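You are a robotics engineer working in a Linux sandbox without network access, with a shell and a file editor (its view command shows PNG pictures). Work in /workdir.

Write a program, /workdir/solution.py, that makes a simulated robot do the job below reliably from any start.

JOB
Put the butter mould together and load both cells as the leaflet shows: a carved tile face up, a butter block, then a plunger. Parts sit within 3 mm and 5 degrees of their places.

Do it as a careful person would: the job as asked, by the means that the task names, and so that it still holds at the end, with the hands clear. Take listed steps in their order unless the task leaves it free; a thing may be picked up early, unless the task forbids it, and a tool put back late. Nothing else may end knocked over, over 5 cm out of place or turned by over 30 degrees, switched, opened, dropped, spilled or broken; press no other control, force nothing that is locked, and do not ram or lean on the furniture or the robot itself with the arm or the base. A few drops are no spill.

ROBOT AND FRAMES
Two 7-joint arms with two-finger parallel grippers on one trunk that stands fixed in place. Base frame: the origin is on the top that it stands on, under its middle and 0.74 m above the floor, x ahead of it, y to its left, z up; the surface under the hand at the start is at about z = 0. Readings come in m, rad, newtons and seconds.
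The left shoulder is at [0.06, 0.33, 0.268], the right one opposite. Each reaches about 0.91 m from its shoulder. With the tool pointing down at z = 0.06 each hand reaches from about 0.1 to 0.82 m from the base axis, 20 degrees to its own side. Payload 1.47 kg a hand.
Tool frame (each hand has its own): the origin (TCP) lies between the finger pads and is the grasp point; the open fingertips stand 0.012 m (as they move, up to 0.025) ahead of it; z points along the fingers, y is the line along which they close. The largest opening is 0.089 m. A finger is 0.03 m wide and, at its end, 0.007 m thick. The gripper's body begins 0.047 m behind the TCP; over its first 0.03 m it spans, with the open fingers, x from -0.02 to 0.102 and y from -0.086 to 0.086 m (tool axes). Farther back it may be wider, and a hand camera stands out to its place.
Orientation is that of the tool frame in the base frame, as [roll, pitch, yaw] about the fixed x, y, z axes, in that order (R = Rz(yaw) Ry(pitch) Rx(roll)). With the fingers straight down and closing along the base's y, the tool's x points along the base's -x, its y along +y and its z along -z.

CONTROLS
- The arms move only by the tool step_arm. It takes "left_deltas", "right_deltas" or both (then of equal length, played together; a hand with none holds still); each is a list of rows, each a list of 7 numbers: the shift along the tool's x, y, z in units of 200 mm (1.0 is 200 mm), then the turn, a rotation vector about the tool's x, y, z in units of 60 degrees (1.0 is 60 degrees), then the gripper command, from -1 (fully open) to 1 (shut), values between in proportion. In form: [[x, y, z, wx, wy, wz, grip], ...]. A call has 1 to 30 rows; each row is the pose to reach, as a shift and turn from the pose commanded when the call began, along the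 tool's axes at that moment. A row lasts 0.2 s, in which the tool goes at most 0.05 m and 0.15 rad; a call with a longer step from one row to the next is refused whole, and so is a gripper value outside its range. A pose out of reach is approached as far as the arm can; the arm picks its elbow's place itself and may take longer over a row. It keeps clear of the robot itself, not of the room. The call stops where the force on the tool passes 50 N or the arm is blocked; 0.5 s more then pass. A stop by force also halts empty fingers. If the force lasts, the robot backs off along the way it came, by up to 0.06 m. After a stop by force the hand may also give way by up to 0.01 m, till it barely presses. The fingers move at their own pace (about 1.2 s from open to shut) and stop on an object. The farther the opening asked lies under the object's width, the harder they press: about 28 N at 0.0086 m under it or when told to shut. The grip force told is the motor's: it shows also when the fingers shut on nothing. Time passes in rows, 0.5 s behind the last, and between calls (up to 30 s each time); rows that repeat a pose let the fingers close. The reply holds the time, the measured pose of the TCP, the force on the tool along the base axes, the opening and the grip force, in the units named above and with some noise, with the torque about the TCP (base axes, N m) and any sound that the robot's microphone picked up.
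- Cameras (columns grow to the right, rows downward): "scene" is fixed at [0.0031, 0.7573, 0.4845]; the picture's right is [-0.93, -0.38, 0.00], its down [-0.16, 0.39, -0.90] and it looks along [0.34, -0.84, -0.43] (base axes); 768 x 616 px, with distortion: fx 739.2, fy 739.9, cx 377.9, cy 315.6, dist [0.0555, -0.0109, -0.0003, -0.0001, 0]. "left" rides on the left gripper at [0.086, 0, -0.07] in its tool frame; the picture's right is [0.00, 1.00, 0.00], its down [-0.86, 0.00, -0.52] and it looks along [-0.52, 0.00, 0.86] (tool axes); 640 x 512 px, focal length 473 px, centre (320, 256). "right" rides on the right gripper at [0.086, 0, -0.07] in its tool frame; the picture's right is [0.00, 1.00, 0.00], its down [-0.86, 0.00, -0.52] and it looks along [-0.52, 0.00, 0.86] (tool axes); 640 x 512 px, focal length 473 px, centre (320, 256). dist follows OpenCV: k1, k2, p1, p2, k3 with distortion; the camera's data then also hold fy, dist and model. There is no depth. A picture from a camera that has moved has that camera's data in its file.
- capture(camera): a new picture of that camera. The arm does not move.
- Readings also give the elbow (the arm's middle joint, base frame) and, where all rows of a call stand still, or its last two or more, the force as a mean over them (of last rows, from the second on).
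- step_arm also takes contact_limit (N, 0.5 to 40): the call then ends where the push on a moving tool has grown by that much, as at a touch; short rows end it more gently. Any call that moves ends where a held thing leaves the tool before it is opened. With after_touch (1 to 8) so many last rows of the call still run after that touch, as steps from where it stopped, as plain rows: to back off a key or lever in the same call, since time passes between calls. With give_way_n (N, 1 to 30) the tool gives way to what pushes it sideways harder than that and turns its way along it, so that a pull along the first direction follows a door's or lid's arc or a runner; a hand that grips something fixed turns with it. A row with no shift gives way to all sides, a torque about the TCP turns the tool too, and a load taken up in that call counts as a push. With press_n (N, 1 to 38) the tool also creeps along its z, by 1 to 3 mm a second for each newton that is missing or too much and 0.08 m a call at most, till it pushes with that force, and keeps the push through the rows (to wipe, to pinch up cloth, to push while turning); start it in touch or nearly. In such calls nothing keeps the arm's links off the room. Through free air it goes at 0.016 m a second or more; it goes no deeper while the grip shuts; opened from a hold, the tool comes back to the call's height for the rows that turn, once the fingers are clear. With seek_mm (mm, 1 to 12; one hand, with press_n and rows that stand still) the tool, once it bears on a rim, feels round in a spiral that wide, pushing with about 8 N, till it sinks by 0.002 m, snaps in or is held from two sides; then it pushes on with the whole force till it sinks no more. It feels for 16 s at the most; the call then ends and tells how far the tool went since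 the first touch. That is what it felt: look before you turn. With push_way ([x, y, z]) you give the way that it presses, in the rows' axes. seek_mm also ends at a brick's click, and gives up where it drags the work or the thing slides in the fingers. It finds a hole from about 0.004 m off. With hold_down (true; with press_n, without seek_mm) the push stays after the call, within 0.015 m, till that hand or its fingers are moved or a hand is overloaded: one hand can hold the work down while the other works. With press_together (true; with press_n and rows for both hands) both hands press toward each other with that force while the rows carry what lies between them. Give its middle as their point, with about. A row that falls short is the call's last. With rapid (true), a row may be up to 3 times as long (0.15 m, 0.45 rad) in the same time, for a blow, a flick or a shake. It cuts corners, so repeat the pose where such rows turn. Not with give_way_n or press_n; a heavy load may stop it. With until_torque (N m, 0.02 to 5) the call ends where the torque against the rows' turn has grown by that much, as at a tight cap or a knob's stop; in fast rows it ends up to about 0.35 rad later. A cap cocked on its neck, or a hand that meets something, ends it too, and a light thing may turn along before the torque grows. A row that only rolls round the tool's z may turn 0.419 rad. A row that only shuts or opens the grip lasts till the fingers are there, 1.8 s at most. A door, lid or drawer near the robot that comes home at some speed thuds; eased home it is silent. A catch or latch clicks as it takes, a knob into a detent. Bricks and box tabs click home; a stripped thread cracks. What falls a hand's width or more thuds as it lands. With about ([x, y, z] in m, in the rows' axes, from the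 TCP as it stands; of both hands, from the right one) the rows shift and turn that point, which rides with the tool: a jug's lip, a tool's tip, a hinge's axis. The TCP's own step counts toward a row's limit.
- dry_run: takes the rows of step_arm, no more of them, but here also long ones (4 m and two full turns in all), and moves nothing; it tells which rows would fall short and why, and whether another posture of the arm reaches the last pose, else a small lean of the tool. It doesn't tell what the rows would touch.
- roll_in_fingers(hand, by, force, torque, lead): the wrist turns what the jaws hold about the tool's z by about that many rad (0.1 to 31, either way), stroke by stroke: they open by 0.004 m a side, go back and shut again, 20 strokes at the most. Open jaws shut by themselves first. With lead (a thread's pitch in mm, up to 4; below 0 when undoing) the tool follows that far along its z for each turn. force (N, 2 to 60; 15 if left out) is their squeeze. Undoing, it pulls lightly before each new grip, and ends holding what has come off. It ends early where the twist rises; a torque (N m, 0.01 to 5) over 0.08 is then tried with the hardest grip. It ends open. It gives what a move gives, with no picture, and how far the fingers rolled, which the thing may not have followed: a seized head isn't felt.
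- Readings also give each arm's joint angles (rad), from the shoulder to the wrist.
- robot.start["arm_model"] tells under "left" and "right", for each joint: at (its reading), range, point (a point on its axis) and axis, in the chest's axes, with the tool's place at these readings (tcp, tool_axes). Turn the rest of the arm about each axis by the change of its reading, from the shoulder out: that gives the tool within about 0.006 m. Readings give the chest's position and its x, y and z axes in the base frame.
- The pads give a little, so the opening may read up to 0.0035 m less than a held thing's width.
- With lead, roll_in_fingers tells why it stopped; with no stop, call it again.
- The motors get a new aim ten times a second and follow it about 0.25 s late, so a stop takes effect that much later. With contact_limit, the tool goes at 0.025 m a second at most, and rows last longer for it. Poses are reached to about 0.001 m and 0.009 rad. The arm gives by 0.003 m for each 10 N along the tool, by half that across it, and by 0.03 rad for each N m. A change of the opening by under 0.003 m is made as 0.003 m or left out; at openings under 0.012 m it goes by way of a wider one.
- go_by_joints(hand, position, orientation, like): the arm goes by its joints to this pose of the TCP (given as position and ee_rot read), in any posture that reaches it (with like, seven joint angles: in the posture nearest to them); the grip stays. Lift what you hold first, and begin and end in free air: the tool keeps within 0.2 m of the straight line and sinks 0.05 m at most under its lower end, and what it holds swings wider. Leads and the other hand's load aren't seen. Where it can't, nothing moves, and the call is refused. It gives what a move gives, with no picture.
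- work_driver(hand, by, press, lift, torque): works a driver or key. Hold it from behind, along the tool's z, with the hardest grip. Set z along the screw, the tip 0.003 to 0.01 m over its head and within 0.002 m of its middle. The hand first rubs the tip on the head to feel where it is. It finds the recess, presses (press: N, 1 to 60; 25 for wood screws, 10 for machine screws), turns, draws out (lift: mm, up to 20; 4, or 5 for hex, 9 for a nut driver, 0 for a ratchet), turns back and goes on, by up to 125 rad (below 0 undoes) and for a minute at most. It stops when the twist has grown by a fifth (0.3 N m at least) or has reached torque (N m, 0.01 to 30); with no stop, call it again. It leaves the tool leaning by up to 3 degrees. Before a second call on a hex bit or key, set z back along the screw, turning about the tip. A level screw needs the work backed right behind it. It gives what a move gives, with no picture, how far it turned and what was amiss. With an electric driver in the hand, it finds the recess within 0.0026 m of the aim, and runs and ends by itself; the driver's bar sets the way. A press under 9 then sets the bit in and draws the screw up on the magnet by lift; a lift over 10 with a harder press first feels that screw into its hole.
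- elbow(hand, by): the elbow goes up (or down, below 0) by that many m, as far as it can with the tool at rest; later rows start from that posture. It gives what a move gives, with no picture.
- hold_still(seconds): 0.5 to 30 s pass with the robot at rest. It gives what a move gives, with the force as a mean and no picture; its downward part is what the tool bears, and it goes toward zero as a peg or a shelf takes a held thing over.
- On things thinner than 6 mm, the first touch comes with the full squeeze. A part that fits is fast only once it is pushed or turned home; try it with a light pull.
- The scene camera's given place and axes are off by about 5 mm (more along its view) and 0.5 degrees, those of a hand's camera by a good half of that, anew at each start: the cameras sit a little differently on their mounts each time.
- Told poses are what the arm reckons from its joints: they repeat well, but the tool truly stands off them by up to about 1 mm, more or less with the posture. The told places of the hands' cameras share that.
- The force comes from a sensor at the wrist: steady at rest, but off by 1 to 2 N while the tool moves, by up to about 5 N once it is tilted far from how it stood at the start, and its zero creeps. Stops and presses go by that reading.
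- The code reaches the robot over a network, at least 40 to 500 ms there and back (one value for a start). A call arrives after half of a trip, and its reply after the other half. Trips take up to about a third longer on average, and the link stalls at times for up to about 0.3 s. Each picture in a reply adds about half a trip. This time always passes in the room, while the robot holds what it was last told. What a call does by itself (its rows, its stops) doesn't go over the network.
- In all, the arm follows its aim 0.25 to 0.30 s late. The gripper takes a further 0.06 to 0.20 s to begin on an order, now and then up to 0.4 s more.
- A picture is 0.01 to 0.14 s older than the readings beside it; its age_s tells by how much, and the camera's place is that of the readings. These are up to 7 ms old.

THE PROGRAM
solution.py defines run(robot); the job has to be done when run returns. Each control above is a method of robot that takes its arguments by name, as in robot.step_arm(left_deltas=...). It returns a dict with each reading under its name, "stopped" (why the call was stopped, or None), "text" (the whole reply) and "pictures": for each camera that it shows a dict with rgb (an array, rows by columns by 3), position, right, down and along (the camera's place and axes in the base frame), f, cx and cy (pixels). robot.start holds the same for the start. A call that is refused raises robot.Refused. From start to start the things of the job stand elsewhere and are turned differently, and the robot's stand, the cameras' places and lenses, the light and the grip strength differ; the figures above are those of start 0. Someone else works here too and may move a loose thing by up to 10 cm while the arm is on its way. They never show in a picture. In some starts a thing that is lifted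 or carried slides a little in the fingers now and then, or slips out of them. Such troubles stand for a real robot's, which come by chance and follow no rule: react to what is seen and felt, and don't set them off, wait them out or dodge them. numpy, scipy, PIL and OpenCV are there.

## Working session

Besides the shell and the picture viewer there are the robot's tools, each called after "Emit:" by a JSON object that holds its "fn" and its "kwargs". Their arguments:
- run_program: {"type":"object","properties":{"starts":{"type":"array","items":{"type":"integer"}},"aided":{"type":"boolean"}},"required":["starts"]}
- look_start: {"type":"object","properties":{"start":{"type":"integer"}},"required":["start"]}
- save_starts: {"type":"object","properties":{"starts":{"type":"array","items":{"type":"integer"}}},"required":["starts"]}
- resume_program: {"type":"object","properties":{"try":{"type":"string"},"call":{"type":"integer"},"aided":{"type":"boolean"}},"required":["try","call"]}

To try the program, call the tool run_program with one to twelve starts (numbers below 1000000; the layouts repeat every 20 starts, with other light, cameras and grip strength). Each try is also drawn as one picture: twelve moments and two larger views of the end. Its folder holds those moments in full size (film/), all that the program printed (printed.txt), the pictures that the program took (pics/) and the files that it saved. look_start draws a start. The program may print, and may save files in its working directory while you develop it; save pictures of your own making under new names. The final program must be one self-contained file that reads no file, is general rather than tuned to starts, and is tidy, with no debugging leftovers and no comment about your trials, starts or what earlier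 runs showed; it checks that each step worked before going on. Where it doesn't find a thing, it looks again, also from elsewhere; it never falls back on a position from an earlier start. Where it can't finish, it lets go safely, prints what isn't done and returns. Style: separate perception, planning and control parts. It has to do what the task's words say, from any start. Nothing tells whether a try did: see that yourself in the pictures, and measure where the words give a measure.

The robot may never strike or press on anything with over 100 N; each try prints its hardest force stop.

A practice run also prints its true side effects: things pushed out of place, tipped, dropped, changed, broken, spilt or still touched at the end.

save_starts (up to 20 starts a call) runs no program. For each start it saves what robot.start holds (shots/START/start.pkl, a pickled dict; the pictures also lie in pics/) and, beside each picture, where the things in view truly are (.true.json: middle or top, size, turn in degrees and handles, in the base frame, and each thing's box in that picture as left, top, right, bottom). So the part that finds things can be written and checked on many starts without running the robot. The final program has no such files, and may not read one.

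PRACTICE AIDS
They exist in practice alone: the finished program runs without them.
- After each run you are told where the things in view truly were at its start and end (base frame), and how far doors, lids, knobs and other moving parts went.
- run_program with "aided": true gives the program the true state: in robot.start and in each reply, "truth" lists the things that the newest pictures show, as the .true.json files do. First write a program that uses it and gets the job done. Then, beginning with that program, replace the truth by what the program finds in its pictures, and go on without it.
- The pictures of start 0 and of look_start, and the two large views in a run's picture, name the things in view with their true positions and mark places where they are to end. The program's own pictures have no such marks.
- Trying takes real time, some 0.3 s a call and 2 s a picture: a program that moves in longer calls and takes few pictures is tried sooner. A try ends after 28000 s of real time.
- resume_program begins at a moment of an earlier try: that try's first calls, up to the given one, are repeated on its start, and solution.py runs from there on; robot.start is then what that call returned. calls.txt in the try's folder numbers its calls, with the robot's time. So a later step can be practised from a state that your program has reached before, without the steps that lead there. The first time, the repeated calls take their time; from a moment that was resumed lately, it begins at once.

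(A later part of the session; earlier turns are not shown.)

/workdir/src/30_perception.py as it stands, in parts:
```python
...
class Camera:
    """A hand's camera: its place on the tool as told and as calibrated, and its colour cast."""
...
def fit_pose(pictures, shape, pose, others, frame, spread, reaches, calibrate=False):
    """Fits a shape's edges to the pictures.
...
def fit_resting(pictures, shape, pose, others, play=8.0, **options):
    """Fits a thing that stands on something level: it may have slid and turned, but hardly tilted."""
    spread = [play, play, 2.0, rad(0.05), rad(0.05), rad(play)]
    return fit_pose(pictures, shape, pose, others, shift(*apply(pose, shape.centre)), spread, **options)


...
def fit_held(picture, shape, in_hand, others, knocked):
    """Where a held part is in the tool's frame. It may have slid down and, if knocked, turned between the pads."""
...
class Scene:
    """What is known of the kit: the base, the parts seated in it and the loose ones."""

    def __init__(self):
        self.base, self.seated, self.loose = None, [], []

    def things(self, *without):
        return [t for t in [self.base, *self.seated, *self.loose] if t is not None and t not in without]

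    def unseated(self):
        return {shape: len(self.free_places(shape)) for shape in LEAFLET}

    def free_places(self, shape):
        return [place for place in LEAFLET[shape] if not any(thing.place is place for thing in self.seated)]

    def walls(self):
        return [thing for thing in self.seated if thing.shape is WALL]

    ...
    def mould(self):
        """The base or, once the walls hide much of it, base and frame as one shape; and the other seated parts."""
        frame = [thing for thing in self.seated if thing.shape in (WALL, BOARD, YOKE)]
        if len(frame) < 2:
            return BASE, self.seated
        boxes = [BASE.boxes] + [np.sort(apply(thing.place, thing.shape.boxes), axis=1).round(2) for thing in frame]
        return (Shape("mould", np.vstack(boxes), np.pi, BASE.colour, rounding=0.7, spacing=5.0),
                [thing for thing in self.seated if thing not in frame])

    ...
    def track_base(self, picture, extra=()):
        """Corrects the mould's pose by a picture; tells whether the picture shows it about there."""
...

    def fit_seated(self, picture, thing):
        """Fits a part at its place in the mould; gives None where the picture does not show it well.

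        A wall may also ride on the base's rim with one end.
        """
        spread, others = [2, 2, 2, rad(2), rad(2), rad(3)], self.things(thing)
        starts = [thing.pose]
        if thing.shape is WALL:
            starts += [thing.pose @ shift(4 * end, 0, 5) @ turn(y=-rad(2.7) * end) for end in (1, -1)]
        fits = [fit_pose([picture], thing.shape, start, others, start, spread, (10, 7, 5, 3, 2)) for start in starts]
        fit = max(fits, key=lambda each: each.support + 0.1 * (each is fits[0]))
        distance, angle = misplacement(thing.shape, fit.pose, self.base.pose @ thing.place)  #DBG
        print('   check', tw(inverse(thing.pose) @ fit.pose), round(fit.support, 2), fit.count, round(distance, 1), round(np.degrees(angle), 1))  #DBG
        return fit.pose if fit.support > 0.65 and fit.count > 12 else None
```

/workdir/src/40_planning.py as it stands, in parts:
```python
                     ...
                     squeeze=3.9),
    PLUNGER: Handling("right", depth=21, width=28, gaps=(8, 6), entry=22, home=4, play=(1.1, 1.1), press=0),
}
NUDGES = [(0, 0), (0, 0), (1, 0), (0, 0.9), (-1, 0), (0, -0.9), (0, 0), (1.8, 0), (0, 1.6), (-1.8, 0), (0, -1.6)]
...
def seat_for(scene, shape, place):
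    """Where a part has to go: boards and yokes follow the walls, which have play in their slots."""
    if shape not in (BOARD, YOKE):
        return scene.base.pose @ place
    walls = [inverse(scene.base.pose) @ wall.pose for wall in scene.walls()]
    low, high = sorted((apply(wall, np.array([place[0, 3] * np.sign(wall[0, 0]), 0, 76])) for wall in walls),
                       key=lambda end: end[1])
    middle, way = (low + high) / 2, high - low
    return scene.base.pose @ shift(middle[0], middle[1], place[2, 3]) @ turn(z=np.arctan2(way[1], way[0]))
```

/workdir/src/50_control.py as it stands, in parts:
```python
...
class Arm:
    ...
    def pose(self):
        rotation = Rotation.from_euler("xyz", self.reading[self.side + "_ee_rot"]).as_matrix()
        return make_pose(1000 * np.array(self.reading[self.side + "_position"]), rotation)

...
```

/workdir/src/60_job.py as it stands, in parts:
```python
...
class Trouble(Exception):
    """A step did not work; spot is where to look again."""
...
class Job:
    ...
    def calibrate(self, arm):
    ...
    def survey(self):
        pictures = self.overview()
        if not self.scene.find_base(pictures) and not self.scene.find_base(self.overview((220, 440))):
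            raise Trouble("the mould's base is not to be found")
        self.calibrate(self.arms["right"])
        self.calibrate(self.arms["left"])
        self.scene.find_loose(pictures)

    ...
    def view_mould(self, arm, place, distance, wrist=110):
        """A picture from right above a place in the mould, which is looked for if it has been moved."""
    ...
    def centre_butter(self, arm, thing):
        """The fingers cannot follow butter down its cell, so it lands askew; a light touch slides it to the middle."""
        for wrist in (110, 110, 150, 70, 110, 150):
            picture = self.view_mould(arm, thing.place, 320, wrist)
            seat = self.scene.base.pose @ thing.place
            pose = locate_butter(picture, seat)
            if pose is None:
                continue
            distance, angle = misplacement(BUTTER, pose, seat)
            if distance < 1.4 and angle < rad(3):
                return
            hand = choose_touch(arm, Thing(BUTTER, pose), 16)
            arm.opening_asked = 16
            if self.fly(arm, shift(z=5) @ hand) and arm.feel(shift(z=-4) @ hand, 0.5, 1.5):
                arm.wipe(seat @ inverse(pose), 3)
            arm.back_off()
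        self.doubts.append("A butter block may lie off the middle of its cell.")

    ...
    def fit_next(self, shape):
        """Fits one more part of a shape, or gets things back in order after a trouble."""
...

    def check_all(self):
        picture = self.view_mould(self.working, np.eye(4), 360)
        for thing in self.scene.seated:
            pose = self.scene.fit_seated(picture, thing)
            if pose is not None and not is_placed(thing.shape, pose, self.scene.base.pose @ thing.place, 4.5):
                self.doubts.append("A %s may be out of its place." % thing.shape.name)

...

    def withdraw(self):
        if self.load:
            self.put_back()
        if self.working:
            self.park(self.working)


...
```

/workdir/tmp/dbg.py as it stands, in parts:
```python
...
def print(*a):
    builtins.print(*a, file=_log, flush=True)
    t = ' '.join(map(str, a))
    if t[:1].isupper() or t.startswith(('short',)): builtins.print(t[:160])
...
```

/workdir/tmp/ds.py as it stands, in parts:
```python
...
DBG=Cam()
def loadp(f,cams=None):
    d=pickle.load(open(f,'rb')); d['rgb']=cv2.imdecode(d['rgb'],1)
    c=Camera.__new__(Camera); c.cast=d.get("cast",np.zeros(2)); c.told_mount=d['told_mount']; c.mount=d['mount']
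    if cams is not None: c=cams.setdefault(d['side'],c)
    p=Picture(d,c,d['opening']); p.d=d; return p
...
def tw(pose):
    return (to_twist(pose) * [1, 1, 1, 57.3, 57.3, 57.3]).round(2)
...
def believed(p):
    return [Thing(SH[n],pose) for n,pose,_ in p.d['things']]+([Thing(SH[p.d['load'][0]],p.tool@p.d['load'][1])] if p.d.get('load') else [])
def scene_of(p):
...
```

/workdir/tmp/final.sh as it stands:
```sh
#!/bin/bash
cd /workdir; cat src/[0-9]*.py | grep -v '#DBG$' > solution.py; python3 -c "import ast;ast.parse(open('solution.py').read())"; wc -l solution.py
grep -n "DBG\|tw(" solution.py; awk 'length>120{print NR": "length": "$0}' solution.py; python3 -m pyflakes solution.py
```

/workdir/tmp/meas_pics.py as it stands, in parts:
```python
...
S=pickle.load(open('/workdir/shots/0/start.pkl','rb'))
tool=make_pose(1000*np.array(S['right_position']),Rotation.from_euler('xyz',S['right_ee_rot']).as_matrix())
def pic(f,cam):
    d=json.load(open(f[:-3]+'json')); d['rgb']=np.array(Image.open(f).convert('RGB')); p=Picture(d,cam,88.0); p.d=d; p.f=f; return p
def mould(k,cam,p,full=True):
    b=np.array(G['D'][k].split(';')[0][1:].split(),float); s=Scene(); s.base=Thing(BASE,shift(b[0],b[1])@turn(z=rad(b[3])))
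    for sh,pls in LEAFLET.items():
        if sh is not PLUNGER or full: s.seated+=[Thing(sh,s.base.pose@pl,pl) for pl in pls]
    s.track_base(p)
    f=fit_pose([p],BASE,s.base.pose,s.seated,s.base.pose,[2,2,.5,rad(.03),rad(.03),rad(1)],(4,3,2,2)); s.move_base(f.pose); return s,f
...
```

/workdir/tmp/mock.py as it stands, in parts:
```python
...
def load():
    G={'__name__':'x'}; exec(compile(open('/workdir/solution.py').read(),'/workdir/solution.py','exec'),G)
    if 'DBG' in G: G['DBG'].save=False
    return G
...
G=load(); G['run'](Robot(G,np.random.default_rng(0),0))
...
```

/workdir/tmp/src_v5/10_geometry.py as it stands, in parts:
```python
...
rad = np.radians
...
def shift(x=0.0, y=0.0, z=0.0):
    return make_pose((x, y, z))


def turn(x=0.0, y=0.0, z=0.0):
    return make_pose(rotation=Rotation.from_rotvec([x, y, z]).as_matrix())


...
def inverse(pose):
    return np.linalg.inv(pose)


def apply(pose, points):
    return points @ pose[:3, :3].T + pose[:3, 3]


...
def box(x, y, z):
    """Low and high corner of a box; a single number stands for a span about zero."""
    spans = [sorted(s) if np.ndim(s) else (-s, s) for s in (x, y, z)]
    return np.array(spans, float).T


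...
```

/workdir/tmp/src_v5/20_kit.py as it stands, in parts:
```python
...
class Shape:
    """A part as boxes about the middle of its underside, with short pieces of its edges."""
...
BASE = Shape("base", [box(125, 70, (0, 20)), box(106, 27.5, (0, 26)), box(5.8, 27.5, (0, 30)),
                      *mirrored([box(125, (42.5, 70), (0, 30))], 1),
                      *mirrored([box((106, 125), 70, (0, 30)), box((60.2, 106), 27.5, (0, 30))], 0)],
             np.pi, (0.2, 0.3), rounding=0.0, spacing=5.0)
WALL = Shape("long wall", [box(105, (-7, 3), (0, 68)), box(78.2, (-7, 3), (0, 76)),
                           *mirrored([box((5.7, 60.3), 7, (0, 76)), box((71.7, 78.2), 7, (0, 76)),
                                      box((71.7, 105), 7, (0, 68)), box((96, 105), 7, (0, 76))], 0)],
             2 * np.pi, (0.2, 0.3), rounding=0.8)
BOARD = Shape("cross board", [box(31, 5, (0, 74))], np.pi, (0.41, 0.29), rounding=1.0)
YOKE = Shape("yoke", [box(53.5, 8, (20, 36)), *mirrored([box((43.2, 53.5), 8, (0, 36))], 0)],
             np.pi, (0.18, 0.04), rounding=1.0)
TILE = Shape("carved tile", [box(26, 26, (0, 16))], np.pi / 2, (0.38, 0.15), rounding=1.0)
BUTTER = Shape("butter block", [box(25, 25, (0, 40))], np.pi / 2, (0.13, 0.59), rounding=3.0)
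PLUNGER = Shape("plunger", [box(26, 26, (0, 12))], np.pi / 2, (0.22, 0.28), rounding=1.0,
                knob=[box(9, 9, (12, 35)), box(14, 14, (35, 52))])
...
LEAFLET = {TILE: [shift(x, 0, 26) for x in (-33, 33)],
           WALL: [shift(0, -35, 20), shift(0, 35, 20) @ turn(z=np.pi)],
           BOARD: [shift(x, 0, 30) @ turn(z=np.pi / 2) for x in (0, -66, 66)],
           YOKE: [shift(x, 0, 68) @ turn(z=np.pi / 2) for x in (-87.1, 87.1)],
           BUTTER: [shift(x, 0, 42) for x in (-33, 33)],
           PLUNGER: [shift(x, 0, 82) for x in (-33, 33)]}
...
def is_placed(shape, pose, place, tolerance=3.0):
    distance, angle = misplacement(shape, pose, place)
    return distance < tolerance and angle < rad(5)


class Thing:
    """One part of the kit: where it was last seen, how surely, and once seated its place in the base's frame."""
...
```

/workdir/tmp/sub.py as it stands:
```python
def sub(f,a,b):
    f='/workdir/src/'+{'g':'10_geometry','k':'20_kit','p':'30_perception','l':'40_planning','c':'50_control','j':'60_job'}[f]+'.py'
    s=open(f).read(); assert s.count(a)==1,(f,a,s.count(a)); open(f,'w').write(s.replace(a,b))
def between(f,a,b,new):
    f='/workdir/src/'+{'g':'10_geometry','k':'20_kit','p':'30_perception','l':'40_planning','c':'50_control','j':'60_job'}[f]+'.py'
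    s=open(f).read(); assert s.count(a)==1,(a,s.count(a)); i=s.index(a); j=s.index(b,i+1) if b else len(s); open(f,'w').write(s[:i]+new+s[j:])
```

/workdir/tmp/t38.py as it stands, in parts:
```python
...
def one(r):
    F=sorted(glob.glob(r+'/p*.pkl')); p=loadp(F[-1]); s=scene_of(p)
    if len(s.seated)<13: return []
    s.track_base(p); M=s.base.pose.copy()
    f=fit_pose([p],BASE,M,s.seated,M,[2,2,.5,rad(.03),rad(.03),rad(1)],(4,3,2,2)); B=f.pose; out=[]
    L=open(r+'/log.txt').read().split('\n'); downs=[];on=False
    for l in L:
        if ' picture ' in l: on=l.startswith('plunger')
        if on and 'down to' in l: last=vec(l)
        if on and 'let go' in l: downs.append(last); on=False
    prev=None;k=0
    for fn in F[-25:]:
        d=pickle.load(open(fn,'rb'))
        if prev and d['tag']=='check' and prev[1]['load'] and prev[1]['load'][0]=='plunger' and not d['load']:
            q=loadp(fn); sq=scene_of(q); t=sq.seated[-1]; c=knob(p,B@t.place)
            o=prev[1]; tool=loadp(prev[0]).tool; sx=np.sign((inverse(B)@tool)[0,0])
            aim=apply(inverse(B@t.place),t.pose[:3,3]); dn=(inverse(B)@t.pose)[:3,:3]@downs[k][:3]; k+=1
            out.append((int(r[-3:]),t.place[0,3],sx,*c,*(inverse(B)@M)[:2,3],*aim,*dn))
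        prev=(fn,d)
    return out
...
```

```bash
cd /workdir; sed -i "s/        if on and 'let go' in l: downs.append(last); on=False/        if on and 'let go' in l: downs.append(last); on=False/; s/if ' picture ' in l: on=l.startswith('plunger')/if ' picture ' in l and ' cost ' in l: on=l.startswith('plunger')/; s/downs\[k\]\[:3\]; k+=1/downs[min(k,len(downs)-1)][:3]; k+=1/" tmp/t38.py; sed -i "s/        if on and 'let go' in l: downs.append(last); on=False/        if on and l.startswith('   check'): downs.append(last); on=False/" tmp/t38.py; python3 tmp/t38.py
```

```text
run place toolx | knob x y | frame x y | aim x y z | down x y z
[[220.  -33.    1.   -0.7  -0.1  -0.8   0.1  -0.    0.1   0.3   0.3  -0.2  -0.2]
 [220.   33.    1.   -2.2   0.5  -0.8   0.1  -0.1   0.3   0.3  -1.1   0.8   0.2]
 [221.  -33.   -1.   -1.9  -0.6  -0.3  -0.3  -0.9   0.4   0.6   0.   -0.2  -0. ]
 [221.   33.    1.    0.3  -1.9  -0.3  -0.3  -0.5  -0.3   0.2  -0.   -1.1   0.2]
 [222.  -33.    1.    2.1  -0.1  -0.3  -0.6   0.5  -1.    0.2   0.6   0.5   0.1]
 [222.   33.    1.    2.4   0.5  -0.3  -0.6   0.7  -0.7   0.5   1.3   1.   -0.6]
 [223.  -33.    1.    1.2   0.5   0.4   0.2   0.3   0.3   0.6   1.3   0.5   0.5]
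 [223.   33.    1.    1.2   0.5   0.4   0.2  -0.2   0.5   0.2   0.4   0.   -0.1]
 [224.  -33.    1.    1.2   0.6   0.3   0.2   0.8   0.6   0.7  -0.2   0.3   0. ]
 [224.   33.    1.    1.4   0.8   0.3   0.2   0.4   0.1   0.8  -0.7   0.2  -1.2]
 [226.  -33.    1.   -0.7   0.2  -0.7   0.5  -1.1   0.3   0.   -0.3  -0.1  -0.6]
 [226.   33.    1.   -0.1   1.5  -0.7   0.5  -0.8   0.4  -0.    0.5   0.4  -0.5]
 [227.  -33.   -1.   -2.8  -0.3  -0.4   0.2  -1.8   0.3   0.9  -0.7  -0.1  -0. ]
 [227.   33.    1.    0.8  -0.6  -0.4   0.2  -0.9  -0.1   0.3   0.    0.2   0.3]
 [228.  -33.    1.    1.7   0.5   0.6   0.2   1.    0.    0.5  -0.4   0.2  -0.2]
 [228.   33.    1.    2.3   1.1   0.6   0.2   0.8  -0.    0.1   0.1  -0.3  -0.1]
 [229.  -33.    1.    0.5   1.5  -0.6   0.3  -0.5   0.6   0.5   0.2   0.5  -0.5]
 [229.   33.    1.    0.2   1.4  -0.6   0.3  -0.7   0.4   0.2   0.2   0.4  -0.3]
 [232.  -33.    1.   -0.4  -1.5  -0.3   0.1  -0.1  -0.1   0.1  -0.   -1.1   0.6]
 [232.   33.    1.   -0.9  -0.3  -0.3   0.1  -0.    0.2  -0.1  -0.3  -0.    0.3]
 [233.  -33.    1.    0.5  -0.1   0.3   0.    1.1   0.3   0.9  -0.6  -0.6   0.2]
 [233.   33.    1.    0.2   1.1   0.3   0.    0.6   0.1   0.9  -0.5   0.6  -0.1]
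 [235.  -33.    1.    1.7   2.   -0.3   0.1  -0.4   0.    0.5   0.6   0.8  -0.8]
 [235.   33.    1.    0.5   0.5  -0.3   0.1  -0.3  -0.    0.2   0.    0.   -0.7]
 [245.  -33.   -1.   -2.7   0.5  -0.7   0.   -1.5   0.1   0.1   0.1  -0.4  -0.6]
 [245.   33.   -1.   -1.8   0.8  -0.7   0.   -1.4   0.3   0.2   0.1   0.1   0.3]
 [250.  -33.    1.    1.5   0.3   0.5   0.3   0.6   0.5   0.2  -0.2   0.1   0.1]
 [250.   33.    1.    1.5   0.6   0.5   0.3   0.7   0.5  -0.1  -0.5  -0.2   0.7]
 [251.  -33.   -1.   -3.4   0.   -1.   -0.1  -1.2  -0.4   0.7  -0.6  -0.1   0.3]
 [251.   33.   -1.   -2.5  -0.6  -1.   -0.1  -1.   -0.1   0.4   0.2  -0.2   0.1]
 [254.  -33.    1.    2.1  -0.1   0.8   0.2   1.2  -0.5   0.8  -0.2  -0.3   0. ]
 [254.   33.    1.    2.1   0.9   0.8   0.2   1.2  -0.3   0.8   0.4   0.4  -0.6]
 [258.  -33.    1.    1.2  -0.3   1.3  -0.2   1.6  -0.2   0.7  -0.6  -0.2   0.2]
 [258.   33.    1.    1.8  -1.6   1.3  -0.2   1.7  -0.6   0.    0.5  -1.3  -0.1]
 [259.  -33.    1.    2.1   0.    1.   -0.3   1.2  -0.2   0.7  -0.1   0.6   0.2]
 [259.   33.    1.    1.4  -0.9   1.   -0.3   0.2  -0.1   0.5  -0.5  -0.2   0. ]]
rms knob [1.67 0.87] residual x (tool dir) 0.6531775895997144 0.746572747515982 outward 0.15000000000000036
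aim-frame (tool dir) 0.2548521346147374 0.5052414963215541 down 0.5183132992182612 0.03164606338569133
(array([ 1.53,  0.31,  1.02,  0.65,  0.07, -0.52]), array([12.69]))
```

```bash
cd /workdir; cat > tmp/t39.py <<'E'
import sys; sys.path.insert(0,'/workdir/tmp')
import ds; from ds import *
ds.print=lambda *a:None
from multiprocessing import Pool
V={f'r{r} w{w}':Shape("plunger",[box(w,w,(0,12))],np.pi/2,(0.22,0.28),rounding=r,knob=[box(9,9,(12,35)),box(14,14,(35,52))]) for r,w in((1,26),(1.5,26),(2,26),(1,25.8),(1,25.6))}
def one(r):
    out={}
    for fn in sorted(glob.glob(r+'/p*.pkl'))[13:]:
        d=pickle.load(open(fn,'rb'))
        if d['tag']=='down' and d['side']=='right':
            p=loadp(fn); B=believed(p); t=min(B,key=lambda t:np.linalg.norm(t.centre-p.tool[:3,3]))
            if not t.upright or abs(t.pose[2,3]-4)>2.5 or t.shape not in(TILE,PLUNGER): continue
            for k,sh in (V.items() if t.shape is PLUNGER else [('tile',TILE)]):
                f=fit_pose([p],sh,t.pose,[o for o in B if o is not t],shift(*t.centre),[5,5,8,rad(.05),rad(.05),rad(5)],(6,4,3,3,2)); out.setdefault(k,[]).append((f.pose[2,3],f.support))
    return {k:np.median(v,0) for k,v in out.items()}
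with Pool(2) as P: R=[o for o in P.map(one,sorted(glob.glob('runs/03[25]_*'))) if len(o)>2 and 'tile' in o]
for k in R[0]: a=np.array([o[k] for o in R]); print(k,len(a),a.mean(0),a[:,0].std().round(2),'vs tile',np.mean([o[k][0]-o['tile'][0] for o in R]).round(2))
E
python3 tmp/t39.py
cat > tmp/t40.py <<'E'
import sys; sys.argv=['x','036']; exec(open('/workdir/tmp/meas_pics.py').read().split("def one(k)")[0])
ds.print=print
for k,names in ((312,[-1]),(313,[-1]),(319,[-1]),(308,[-9,-8,-7,-6,-5,-4,-3,-2,-1])):
    r=f'/workdir/runs/036_start{k}'; F=sorted(glob.glob(r+'/pics/*_right.png')); cam=Camera(S['pictures']['right'],tool); calibrate([pic(f,cam) for f in F[4:8]])
    if k==308:
        Image.fromarray(np.vstack([np.hstack([cv2.resize(np.array(Image.open(f).convert('RGB')),(400,320)) for f in F[-16:][i:i+4]]) for i in range(0,16,4)])).save('tmp/m1.png'); print([f[-13:-10] for f in F[-16:]]); continue
    p=pic(F[-1],cam); s,f=mould(k,cam,p); s.track_base(p)
    for t in s.walls():
        print(k,[(round(g.support,2),g.count,tw(inverse(t.pose)@g.pose).round(1).tolist()) for st in [t.pose]+[t.pose@shift(4*e,0,5)@turn(y=-rad(2.7)*e) for e in(1,-1)] for g in [fit_pose([p],WALL,st,s.things(t),st,[2,2,2,rad(2),rad(2),rad(3)],(10,7,5,3,2))]])
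E
python3 tmp/t40.py | grep -v "base\|calib"
```

```text
tile 18 [4.03 1.  ] 0.34 vs tile 0.0
r1 w26 18 [3.27 1.  ] 0.46 vs tile -0.75
r1.5 w26 18 [3.84 1.  ] 0.47 vs tile -0.18
r2 w26 18 [4.39 1.  ] 0.47 vs tile 0.37
r1 w25.8 18 [4.11 1.  ] 0.46 vs tile 0.08
r1 w25.6 18 [4.95 1.  ] 0.46 vs tile 0.92
312 [(0.92, 104, [0.5, -0.4, -1.0, 0.2, -0.1, 0.0]), (0.92, 106, [0.7, -0.4, -0.8, 0.2, -0.4, 0.1]), (0.91, 101, [0.1, -0.4, -0.6, 0.1, 0.4, -0.0])]
312 [(0.94, 105, [-0.6, -1.0, -0.8, -0.5, 0.2, 0.1]), (0.96, 102, [-0.3, -0.9, -0.4, -0.5, -0.2, 0.1]), (0.95, 106, [-0.8, -1.0, -0.7, -0.6, 0.5, 0.1])]
313 [(0.92, 111, [-0.2, -0.5, -0.2, -0.0, 0.4, 0.2]), (0.92, 112, [0.2, -0.5, 0.0, 0.0, -0.2, 0.2]), (0.94, 105, [-0.7, -0.6, 0.4, -0.1, 1.1, 0.1])]
313 [(0.99, 135, [0.0, -8.0, 0.6, -6.0, 0.2, -0.1]), (0.99, 136, [0.5, -8.1, 1.0, -6.0, -0.3, -0.0]), (0.79, 121, [-0.7, -2.8, -0.2, -1.9, 0.9, -0.2])]
319 [(0.98, 133, [0.2, -8.3, 0.5, -6.2, -0.3, 0.0]), (0.92, 106, [1.2, -1.5, -0.3, -1.1, -1.2, 0.2]), (0.92, 109, [-0.2, -0.9, 0.2, -0.7, 0.2, 0.1])]
319 [(0.91, 100, [0.0, 0.4, -0.9, 0.4, 0.0, 0.2]), (0.89, 103, [0.9, 0.2, -0.5, 0.3, -0.8, 0.2]), (0.88, 131, [0.1, -4.5, 1.4, -3.4, 0.5, 0.4])]
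['405', '407', '410', '412', '415', '417', '419', '421', '424', '431', '438', '442', '445', '453', '460', '463']
```

View /workdir/tmp/m1.png

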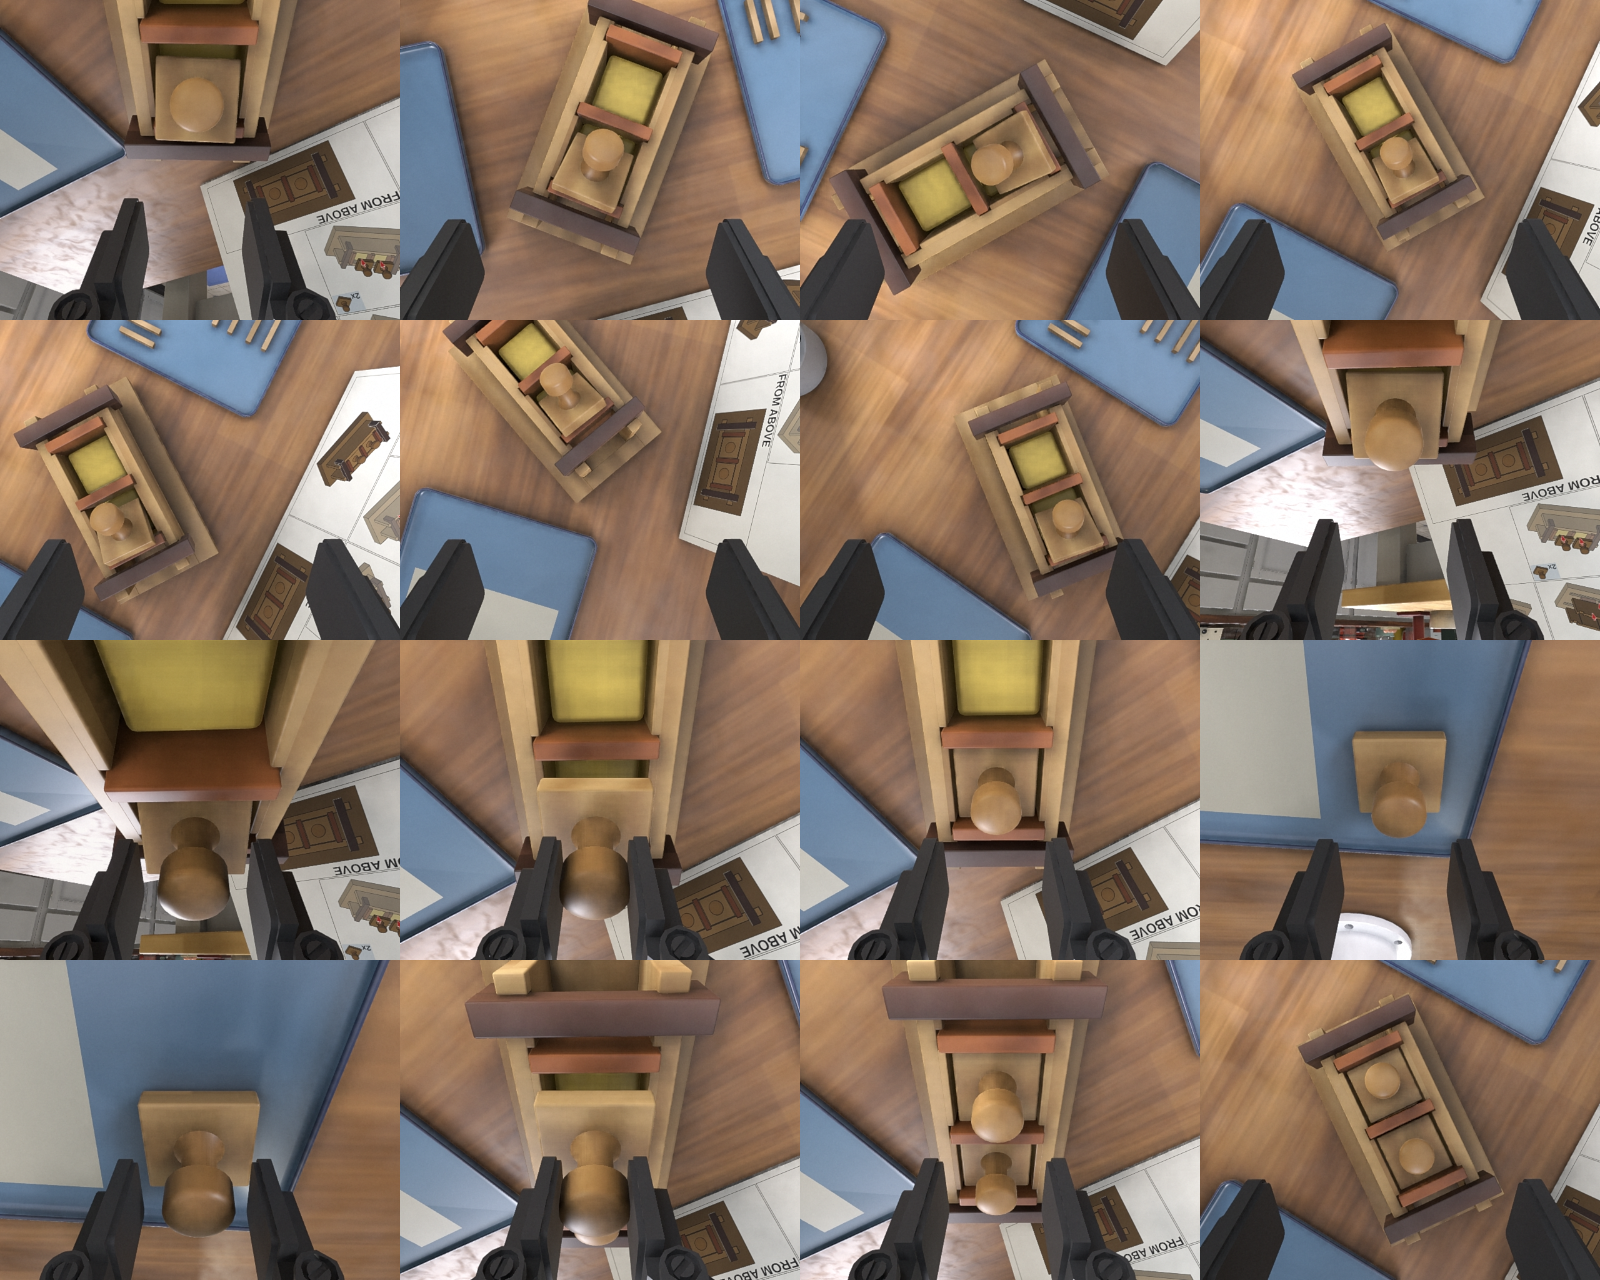

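```bash
cd /workdir; cp -r src tmp/src_v6; cat > tmp/e5.py <<'E'
import sys; sys.path.insert(0,'/workdir/tmp')
from sub import *
sub('k','(0.22, 0.28), rounding=1.0,','(0.22, 0.28), rounding=1.7,')
sub('l','play=(1.1, 1.1), press=0),','play=(1.1, 1.1),\n                      press=-0.5),')
sub('p','''    """What is known of the kit: the base, the parts seated in it and the loose ones."""

    def __init__(self):
        self.base, self.seated, self.loose = None, [], []
''','''    """What is known of the kit: the base, the parts seated in it and the loose ones.

    Walls, boards and yokes make up the frame, which has play on the base and so stands off by frame_offset.
    """

    def __init__(self):
        self.base, self.seated, self.loose = None, [], []
        self.frame_offset = np.zeros(3)
''')
sub('p','''        boxes = [BASE.boxes] + [np.sort(apply(thing.place, thing.shape.boxes), axis=1).round(2) for thing in frame]
        return (Shape("mould", np.vstack(boxes), np.pi, BASE.colour, rounding=0.7, spacing=5.0),
''','''        boxes = np.vstack([np.sort(apply(thing.place, thing.shape.boxes), axis=1) for thing in frame])
        boxes = np.vstack([BASE.boxes, (boxes + self.frame_offset).round(2)])
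        return (Shape("mould", boxes, np.pi, BASE.colour, rounding=0.7, spacing=5.0),
''')
sub('p','''    def fit_seated(self, picture, thing):''','''    def measure_mould(self, picture):
        """From right above: the pose on the base of each seated part in sight, or None where it does not show."""
        def fit_level(shape, pose, others):
            spread = [2, 2, 0.4, rad(0.05), rad(0.05), rad(2)]
            return fit_pose([picture], shape, pose, others, pose, spread, (5, 3, 2, 2))

        base = fit_level(BASE, self.base.pose, self.seated)
        fits = {thing: fit_level(thing.shape, base.pose @ thing.place, self.things(thing))
                for thing in self.seated if thing.shape not in (TILE, BUTTER)}
        print('   measured', round(base.support, 2), [(t.shape.name[-4:], (inverse(base.pose) @ f.pose - t.place)[:2, 3].round(1).tolist(), round(f.support, 2)) for t, f in fits.items()])  #DBG
        return {thing: inverse(base.pose) @ fit.pose if min(base.support, fit.support) > 0.6 else None
                for thing, fit in fits.items()}

    def measure_frame(self, picture):
        """Finds the frame's offset; tells whether the picture shows enough of the frame."""
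        offsets = [(pose - thing.place)[:3, 3] for thing, pose in self.measure_mould(picture).items()
                   if pose is not None and thing.shape is not PLUNGER]
        if len(offsets) > 4:
            self.frame_offset = np.median(offsets, 0) * [1, 1, 0]
        return len(offsets) > 4

    def fit_seated(self, picture, thing):''')
sub('l','''    """Where a part has to go: boards and yokes follow the walls, which have play in their slots."""
    if shape not in (BOARD, YOKE):
        return scene.base.pose @ place
''','''    """Where a part has to go: boards and yokes follow the walls, the cells' contents follow them halfway."""
    if shape not in (BOARD, YOKE):
        return scene.base.pose @ shift(*scene.frame_offset / 2) @ place
''')
sub('j','''            seat = self.scene.base.pose @ thing.place
            pose = locate_butter''','''            seat = self.scene.base.pose @ thing.place
            pose = locate_butter''')
between('j','    def check_all(self):','    def withdraw(self):','''    def measure_frame(self):
        for wrist in (110, 170, 60):
            if self.scene.measure_frame(self.view_mould(self.working, np.eye(4), 370, wrist)):
                return

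    def check_all(self):
        """Looks at the finished mould from above; a part in doubt is looked at again from other sides."""
        unsure = self.scene.seated
        for wrist in (110, 170, 60):
            poses = self.scene.measure_mould(self.view_mould(self.working, np.eye(4), 370, wrist))
            unsure = [thing for thing, pose in poses.items()
                      if thing in unsure and (pose is None or not is_placed(thing.shape, pose, thing.place))]
            if not unsure:
                return
        self.doubts += ["A %s may be out of its place." % thing.shape.name for thing in unsure]

    def fit_all(self, shape):
        for _ in range(len(LEAFLET[shape]) + 7):
            if self.scene.free_places(shape):
                self.fit_next(shape)
        if self.scene.free_places(shape):
            raise Trouble("the %s could not be fitted" % shape.name)

    def assemble(self):
        self.survey()
        for shape in (TILE, WALL, BOARD, YOKE, BUTTER):
            self.fit_all(shape)
        self.measure_frame()
        for butter in [thing for thing in self.scene.seated if thing.shape is BUTTER]:
            self.centre_butter(self.working, butter)
        self.fit_all(PLUNGER)
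        self.check_all()

''')
E
python3 tmp/e5.py
cat > tmp/t41.py <<'E'
import sys; sys.path.insert(0,'/workdir/tmp')
import ds; from ds import *
lines=[]; ds.print=lambda *a:lines.append(a)
from multiprocessing import Pool
OLD=Shape("plunger",[box(26,26,(0,12))],np.pi/2,(0.22,0.28),rounding=1.0,knob=[box(9,9,(12,35)),box(14,14,(35,52))])
def one(r):
    F=sorted(glob.glob(r+'/p*.pkl')); p=loadp(F[-1]); s=scene_of(p)
    if len(s.seated)<13: return [],''
    s.track_base(p); ok=s.measure_frame(p); txt=lines[-1]; off=s.frame_offset; P=s.measure_mould(p)
    bad=[t.shape.name for t,q in P.items() if q is None or not is_placed(t.shape,q,t.place)]
    s.track_base(p); sup=lines[-1][2]; out=[];prev=None
    for fn in F[-25:]:
        d=pickle.load(open(fn,'rb'))
        if prev and d['tag']=='check' and prev[1]['load'] and prev[1]['load'][0]=='plunger' and not d['load']:
            q=loadp(prev[0]); ih=q.d['load'][1]; res=[]
            for o,sh in ((0*off,OLD),(off,PLUNGER)):
                sq=scene_of(q); sq.frame_offset=o; f=fit_held(q,sh,ih,sq.things(),False); t=Thing(sh,q.tool@f.pose); sq.track_base(q,[t]); res.append((sq.base.pose,t.pose,f.support,lines[-1][2]))
            rel=[(inverse(b)@t)[:2,3] for b,t,_,_ in res]
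            out.append((int(r[-3:]),*off[:2],*(rel[0]-rel[1]+off[:2]/2),res[0][2],res[1][2],res[0][3],res[1][3]))
        prev=(fn,d)
    return out,f'{r[-3:]} {ok} {off.round(2)} base {txt[1]} min {min(x[2] for x in txt[2])} track {sup} {bad}'
with Pool(2) as P: R=P.map(one,sorted(glob.glob('runs/03[25]_*')))
for _,t in R: t and print(t)
A=np.array([o for out,_ in R for o in out]); K=np.load('tmp/t38.npy'); assert (A[:,0]==K[:,0]).all()
new=K[:,3:5]+A[:,3:5]; print('old rms',np.sqrt((K[:,3:5]**2).mean(0)),'max',np.sort(np.hypot(*K[:,3:5].T))[-5:]); print('new rms',np.sqrt((new**2).mean(0)),'max',np.sort(np.hypot(*new.T))[-5:])
print('vs cell',np.sqrt(((new-A[:,1:3])**2).mean(0)),np.abs(new-A[:,1:3]).max(0),'old',np.abs(K[:,3:5]-A[:,1:3]).max(0)); print('supports',A[:,5:].mean(0),A[:,5:].min(0)); print(np.linalg.lstsq(np.c_[A[:,1],K[:,2],K[:,10]],new[:,0],rcond=None)[:2])
E
python3 tmp/t41.py
```

```text
220 True [-0.69 -0.33 -0.  ] base 0.97 min 0.81 track 0.75 []
221 True [-0.54 -0.22 -0.  ] base 0.95 min 0.9 track 0.89 []
222 True [-0.26 -0.57  0.  ] base 0.94 min 0.84 track 0.86 []
223 True [ 0.28 -0.09 -0.  ] base 0.99 min 0.72 track 0.82 []
224 True [ 0.15  0.4  -0.  ] base 0.95 min 0.9 track 0.77 []
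226 True [-1.01  0.42 -0.  ] base 0.92 min 0.94 track 0.87 []
227 True [-0.58 -0.21  0.  ] base 0.97 min 0.94 track 0.86 []
228 True [0.46 0.26 0.  ] base 0.94 min 0.92 track 0.79 []
229 True [-0.59  0.18  0.  ] base 0.94 min 0.87 track 0.9 []
232 True [-0.47  0.1   0.  ] base 1.0 min 0.94 track 0.89 []
233 True [ 0.6  -0.27  0.  ] base 0.97 min 0.81 track 0.77 []
235 True [-0.35  0.28 -0.  ] base 0.99 min 0.82 track 0.9 []
245 True [-0.71  0.1   0.  ] base 0.96 min 0.92 track 0.8 []
250 True [ 0.35  0.18 -0.  ] base 0.91 min 0.8 track 0.76 []
251 True [-0.9 -0.5  0. ] base 0.96 min 0.87 track 0.87 []
254 True [0.82 0.22 0.  ] base 0.93 min 0.75 track 0.91 []
258 True [ 1.11 -0.08 -0.  ] base 0.98 min 0.83 track 0.9 []
259 True [ 1.   -0.38  0.  ] base 1.0 min 0.87 track 0.89 []
old rms [1.67 0.87] max [2.55 2.62 2.74 2.87 3.45]
new rms [1.23 0.89] max [2.16 2.27 2.32 2.46 2.59]
vs cell [1.   0.88] [1.97 2.13] old [2.66 1.73]
supports [0.94 0.97 0.85 0.85] [0.59 0.87 0.7  0.68]
(array([0.98, 0.48, 1.15]), array([13.89]))
```

```bash
cd /workdir; python3 - <<'E'
s=open('tmp/t41.py').read()
s=s.replace("            q=loadp(prev[0]); ih=q.d['load'][1]; res=[]\n","""            q=loadp(prev[0]); ih=q.d['load'][1]; res=[]
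            g=loadp(dn); B=believed(g); t0=min(B,key=lambda t:np.linalg.norm(t.centre-g.tool[:3,3]))
            pre={sh:inverse(g.tool)@fit_resting([g],sh,t0.pose,[o for o in B if o is not t0],2,reaches=(12,8,5,3,3)).pose for sh in (OLD,PLUNGER)}
            IH={OLD:ih,PLUNGER:shift(*((pre[PLUNGER]-pre[OLD])[:3,3]*[1,0,1]))@ih}
""").replace("fit_held(q,sh,ih,","fit_held(q,sh,IH[sh],").replace("        prev=(fn,d)\n","        prev=(fn,d)\n        if d['tag']=='down': dn=fn\n").replace("for _,t in R: t and print(t)","")
open('tmp/t41.py','w').write(s)
E
python3 tmp/t41.py
```

```text
old rms [1.67 0.87] max [2.55 2.62 2.74 2.87 3.45]
new rms [1.09 0.85] max [1.92 1.96 2.12 2.16 2.7 ]
vs cell [0.86 0.85] [1.98 2.28] old [2.66 1.73]
supports [0.94 0.97 0.85 0.85] [0.59 0.9  0.7  0.68]
(array([1.  , 0.26, 0.96]), array([14.32]))
```

```bash
cd /workdir; tmp/final.sh 2>&1 | grep -v pyflakes; python3 tmp/lint.py; python3 tmp/mock.py 10 2>&1 | tail -11; cp solution.py tmp/final_v2.py; diff tmp/final_v1.py solution.py
cat > tmp/t42.py <<'E'
import sys; sys.argv=['x','036']; exec(open('/workdir/tmp/meas_pics.py').read().split("def one(k)")[0])
def one(k):
    r=f'/workdir/runs/036_start{k}'; F=sorted(glob.glob(r+'/pics/*_right.png')); cam=Camera(S['pictures']['right'],tool); calibrate([pic(f,cam) for f in F[4:8]])
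    p=pic(F[-1],cam); s,f=mould(k,cam,p); s.track_base(p); ok=s.measure_frame(p); tr=s.track_base(p); P=s.measure_mould(p)
    return k,ok,tr,s.frame_offset.round(1),[t.shape.name for t,q in P.items() if q is None or not is_placed(t.shape,q,t.place)]
with Pool(2) as P:
    for o in P.map(one,list(G['D'])): print(*o)
E
python3 tmp/t42.py
```

```text
1833 solution.py
unused def run
undefined set()
Not done: the mould's base is not to be found. Not fitted: 2 x carved tile, 2 x long wall, 3 x cross board, 2 x yoke, 2 x butter block, 2 x plunger.
0 1 ['The mould is put together and both cells are loa']
1 15 ['The mould is put together and both cells are loa']
2 16 ['The mould is put together and both cells are loa']
3 9 ['The mould is put together and both cells are loa']
4 14 ['The mould is put together and both cells are loa']
5 10 ['The mould is put together and both cells are loa']
6 5 ['The mould is put together and both cells are loa']
7 6 ['The mould is put together and both cells are loa']
8 13 ['The mould is put together and both cells are loa']
9 11 ['The mould is put together and both cells are loa']
186c186
< PLUNGER = Shape("plunger", [box(26, 26, (0, 12))], np.pi / 2, (0.22, 0.28), rounding=1.0,
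---
> PLUNGER = Shape("plunger", [box(26, 26, (0, 12))], np.pi / 2, (0.22, 0.28), rounding=1.7,
698c698,701
<     """What is known of the kit: the base, the parts seated in it and the loose ones."""
---
>     """What is known of the kit: the base, the parts seated in it and the loose ones.
> 
>     Walls, boards and yokes make up the frame, which has play on the base and so stands off by frame_offset.
>     """
701a705
>         self.frame_offset = np.zeros(3)
723,724c727,729
<         boxes = [BASE.boxes] + [np.sort(apply(thing.place, thing.shape.boxes), axis=1).round(2) for thing in frame]
<         return (Shape("mould", np.vstack(boxes), np.pi, BASE.colour, rounding=0.7, spacing=5.0),
---
>         boxes = np.vstack([np.sort(apply(thing.place, thing.shape.boxes), axis=1) for thing in frame])
>         boxes = np.vstack([BASE.boxes, (boxes + self.frame_offset).round(2)])
>         return (Shape("mould", boxes, np.pi, BASE.colour, rounding=0.7, spacing=5.0),
806a812,831
>     def measure_mould(self, picture):
>         """From right above: the pose on the base of each seated part in sight, or None where it does not show."""
>         def fit_level(shape, pose, others):
>             spread = [2, 2, 0.4, rad(0.05), rad(0.05), rad(2)]
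>             return fit_pose([picture], shape, pose, others, pose, spread, (5, 3, 2, 2))
> 
>         base = fit_level(BASE, self.base.pose, self.seated)
>         fits = {thing: fit_level(thing.shape, base.pose @ thing.place, self.things(thing))
>                 for thing in self.seated if thing.shape not in (TILE, BUTTER)}
>         return {thing: inverse(base.pose) @ fit.pose if min(base.support, fit.support) > 0.6 else None
>                 for thing, fit in fits.items()}
> 
>     def measure_frame(self, picture):
>         """Finds the frame's offset; tells whether the picture shows enough of the frame."""
>         offsets = [(pose - thing.place)[:3, 3] for thing, pose in self.measure_mould(picture).items()
>                    if pose is not None and thing.shape is not PLUNGER]
>         if len(offsets) > 4:
>             self.frame_offset = np.median(offsets, 0) * [1, 1, 0]
>         return len(offsets) > 4
> 
900c925,926
<     PLUNGER: Handling("right", depth=21, width=28, gaps=(8, 6), entry=22, home=4, play=(1.1, 1.1), press=0),
---
>     PLUNGER: Handling("right", depth=21, width=28, gaps=(8, 6), entry=22, home=4, play=(1.1, 1.1),
>                       press=-0.5),
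1085c1111
<     """Where a part has to go: boards and yokes follow the walls, which have play in their slots."""
---
>     """Where a part has to go: boards and yokes follow the walls, the cells' contents follow them halfway."""
1087c1113
<         return scene.base.pose @ place
---
>         return scene.base.pose @ shift(*scene.frame_offset / 2) @ place
1757a1784,1788
>     def measure_frame(self):
>         for wrist in (110, 170, 60):
>             if self.scene.measure_frame(self.view_mould(self.working, np.eye(4), 370, wrist)):
>                 return
> 
1759,1763c1790,1805
<         picture = self.view_mould(self.working, np.eye(4), 360)
<         for thing in self.scene.seated:
<             pose = self.scene.fit_seated(picture, thing)
<             if pose is not None and not is_placed(thing.shape, pose, self.scene.base.pose @ thing.place, 4.5):
<                 self.doubts.append("A %s may be out of its place." % thing.shape.name)
---
>         """Looks at the finished mould from above; a part in doubt is looked at again from other sides."""
>         unsure = self.scene.seated
>         for wrist in (110, 170, 60):
>             poses = self.scene.measure_mould(self.view_mould(self.working, np.eye(4), 370, wrist))
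>             unsure = [thing for thing, pose in poses.items()
>                       if thing in unsure and (pose is None or not is_placed(thing.shape, pose, thing.place))]
>             if not unsure:
>                 return
>         self.doubts += ["A %s may be out of its place." % thing.shape.name for thing in unsure]
> 
>     def fit_all(self, shape):
>         for _ in range(len(LEAFLET[shape]) + 7):
>             if self.scene.free_places(shape):
>                 self.fit_next(shape)
>         if self.scene.free_places(shape):
>             raise Trouble("the %s could not be fitted" % shape.name)
1767,1775c1809,1814
<         for shape, places in LEAFLET.items():
<             for _ in range(len(places) + 7):
<                 if self.scene.free_places(shape):
<                     self.fit_next(shape)
<             if self.scene.free_places(shape):
<                 raise Trouble("the %s could not be fitted" % shape.name)
<             for thing in self.scene.seated if shape is BUTTER else ():
<                 if thing.shape is BUTTER:
<                     self.centre_butter(self.working, thing)
---
>         for shape in (TILE, WALL, BOARD, YOKE, BUTTER):
>             self.fit_all(shape)
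>         self.measure_frame()
>         for butter in [thing for thing in self.scene.seated if thing.shape is BUTTER]:
>             self.centre_butter(self.working, butter)
>         self.fit_all(PLUNGER)
308 True True [-0.2  0.2 -0. ] []
309 True True [-0.7 -0.1 -0. ] []
310 True True [ 0.8  0.3 -0. ] []
311 True True [-1.   0.1 -0. ] []
312 True True [ 0.2  0.  -0. ] []
313 True True [-0.9  0.2  0. ] []
314 True True [-0. -0.  0.] []
315 True True [-0.8  0.1 -0. ] []
316 True True [ 1.   0.2 -0. ] []
317 True True [-0.9 -0.3 -0. ] []
318 True True [1.1 0.1 0. ] []
319 True True [1.  0.2 0. ] []
```

```bash
cd /workdir; cat > tmp/t43.py <<'E'
import sys,warnings; warnings.simplefilter('error',RuntimeWarning); sys.path.insert(0,'/workdir/tmp')
import ds; from ds import *
lines=[]; ds.print=lambda *a:lines.append(a)
p=loadp(sorted(glob.glob('runs/032_start222/p*.pkl'))[-1]); rng=np.random.default_rng(1); sup=[]
for k in range(150):
    s=scene_of(p); s.frame_offset=np.r_[rng.uniform(-1.5,1.5),rng.uniform(-.8,.8),0].round(1 if k%2 else 4); s.track_base(p); sup.append(lines[-1][2])
print(min(sup),np.mean(sup))
E
python3 tmp/t43.py; cmp solution.py tmp/final_v2.py && echo final in place
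```

```text
0.7 0.7945333333333334
final in place
```

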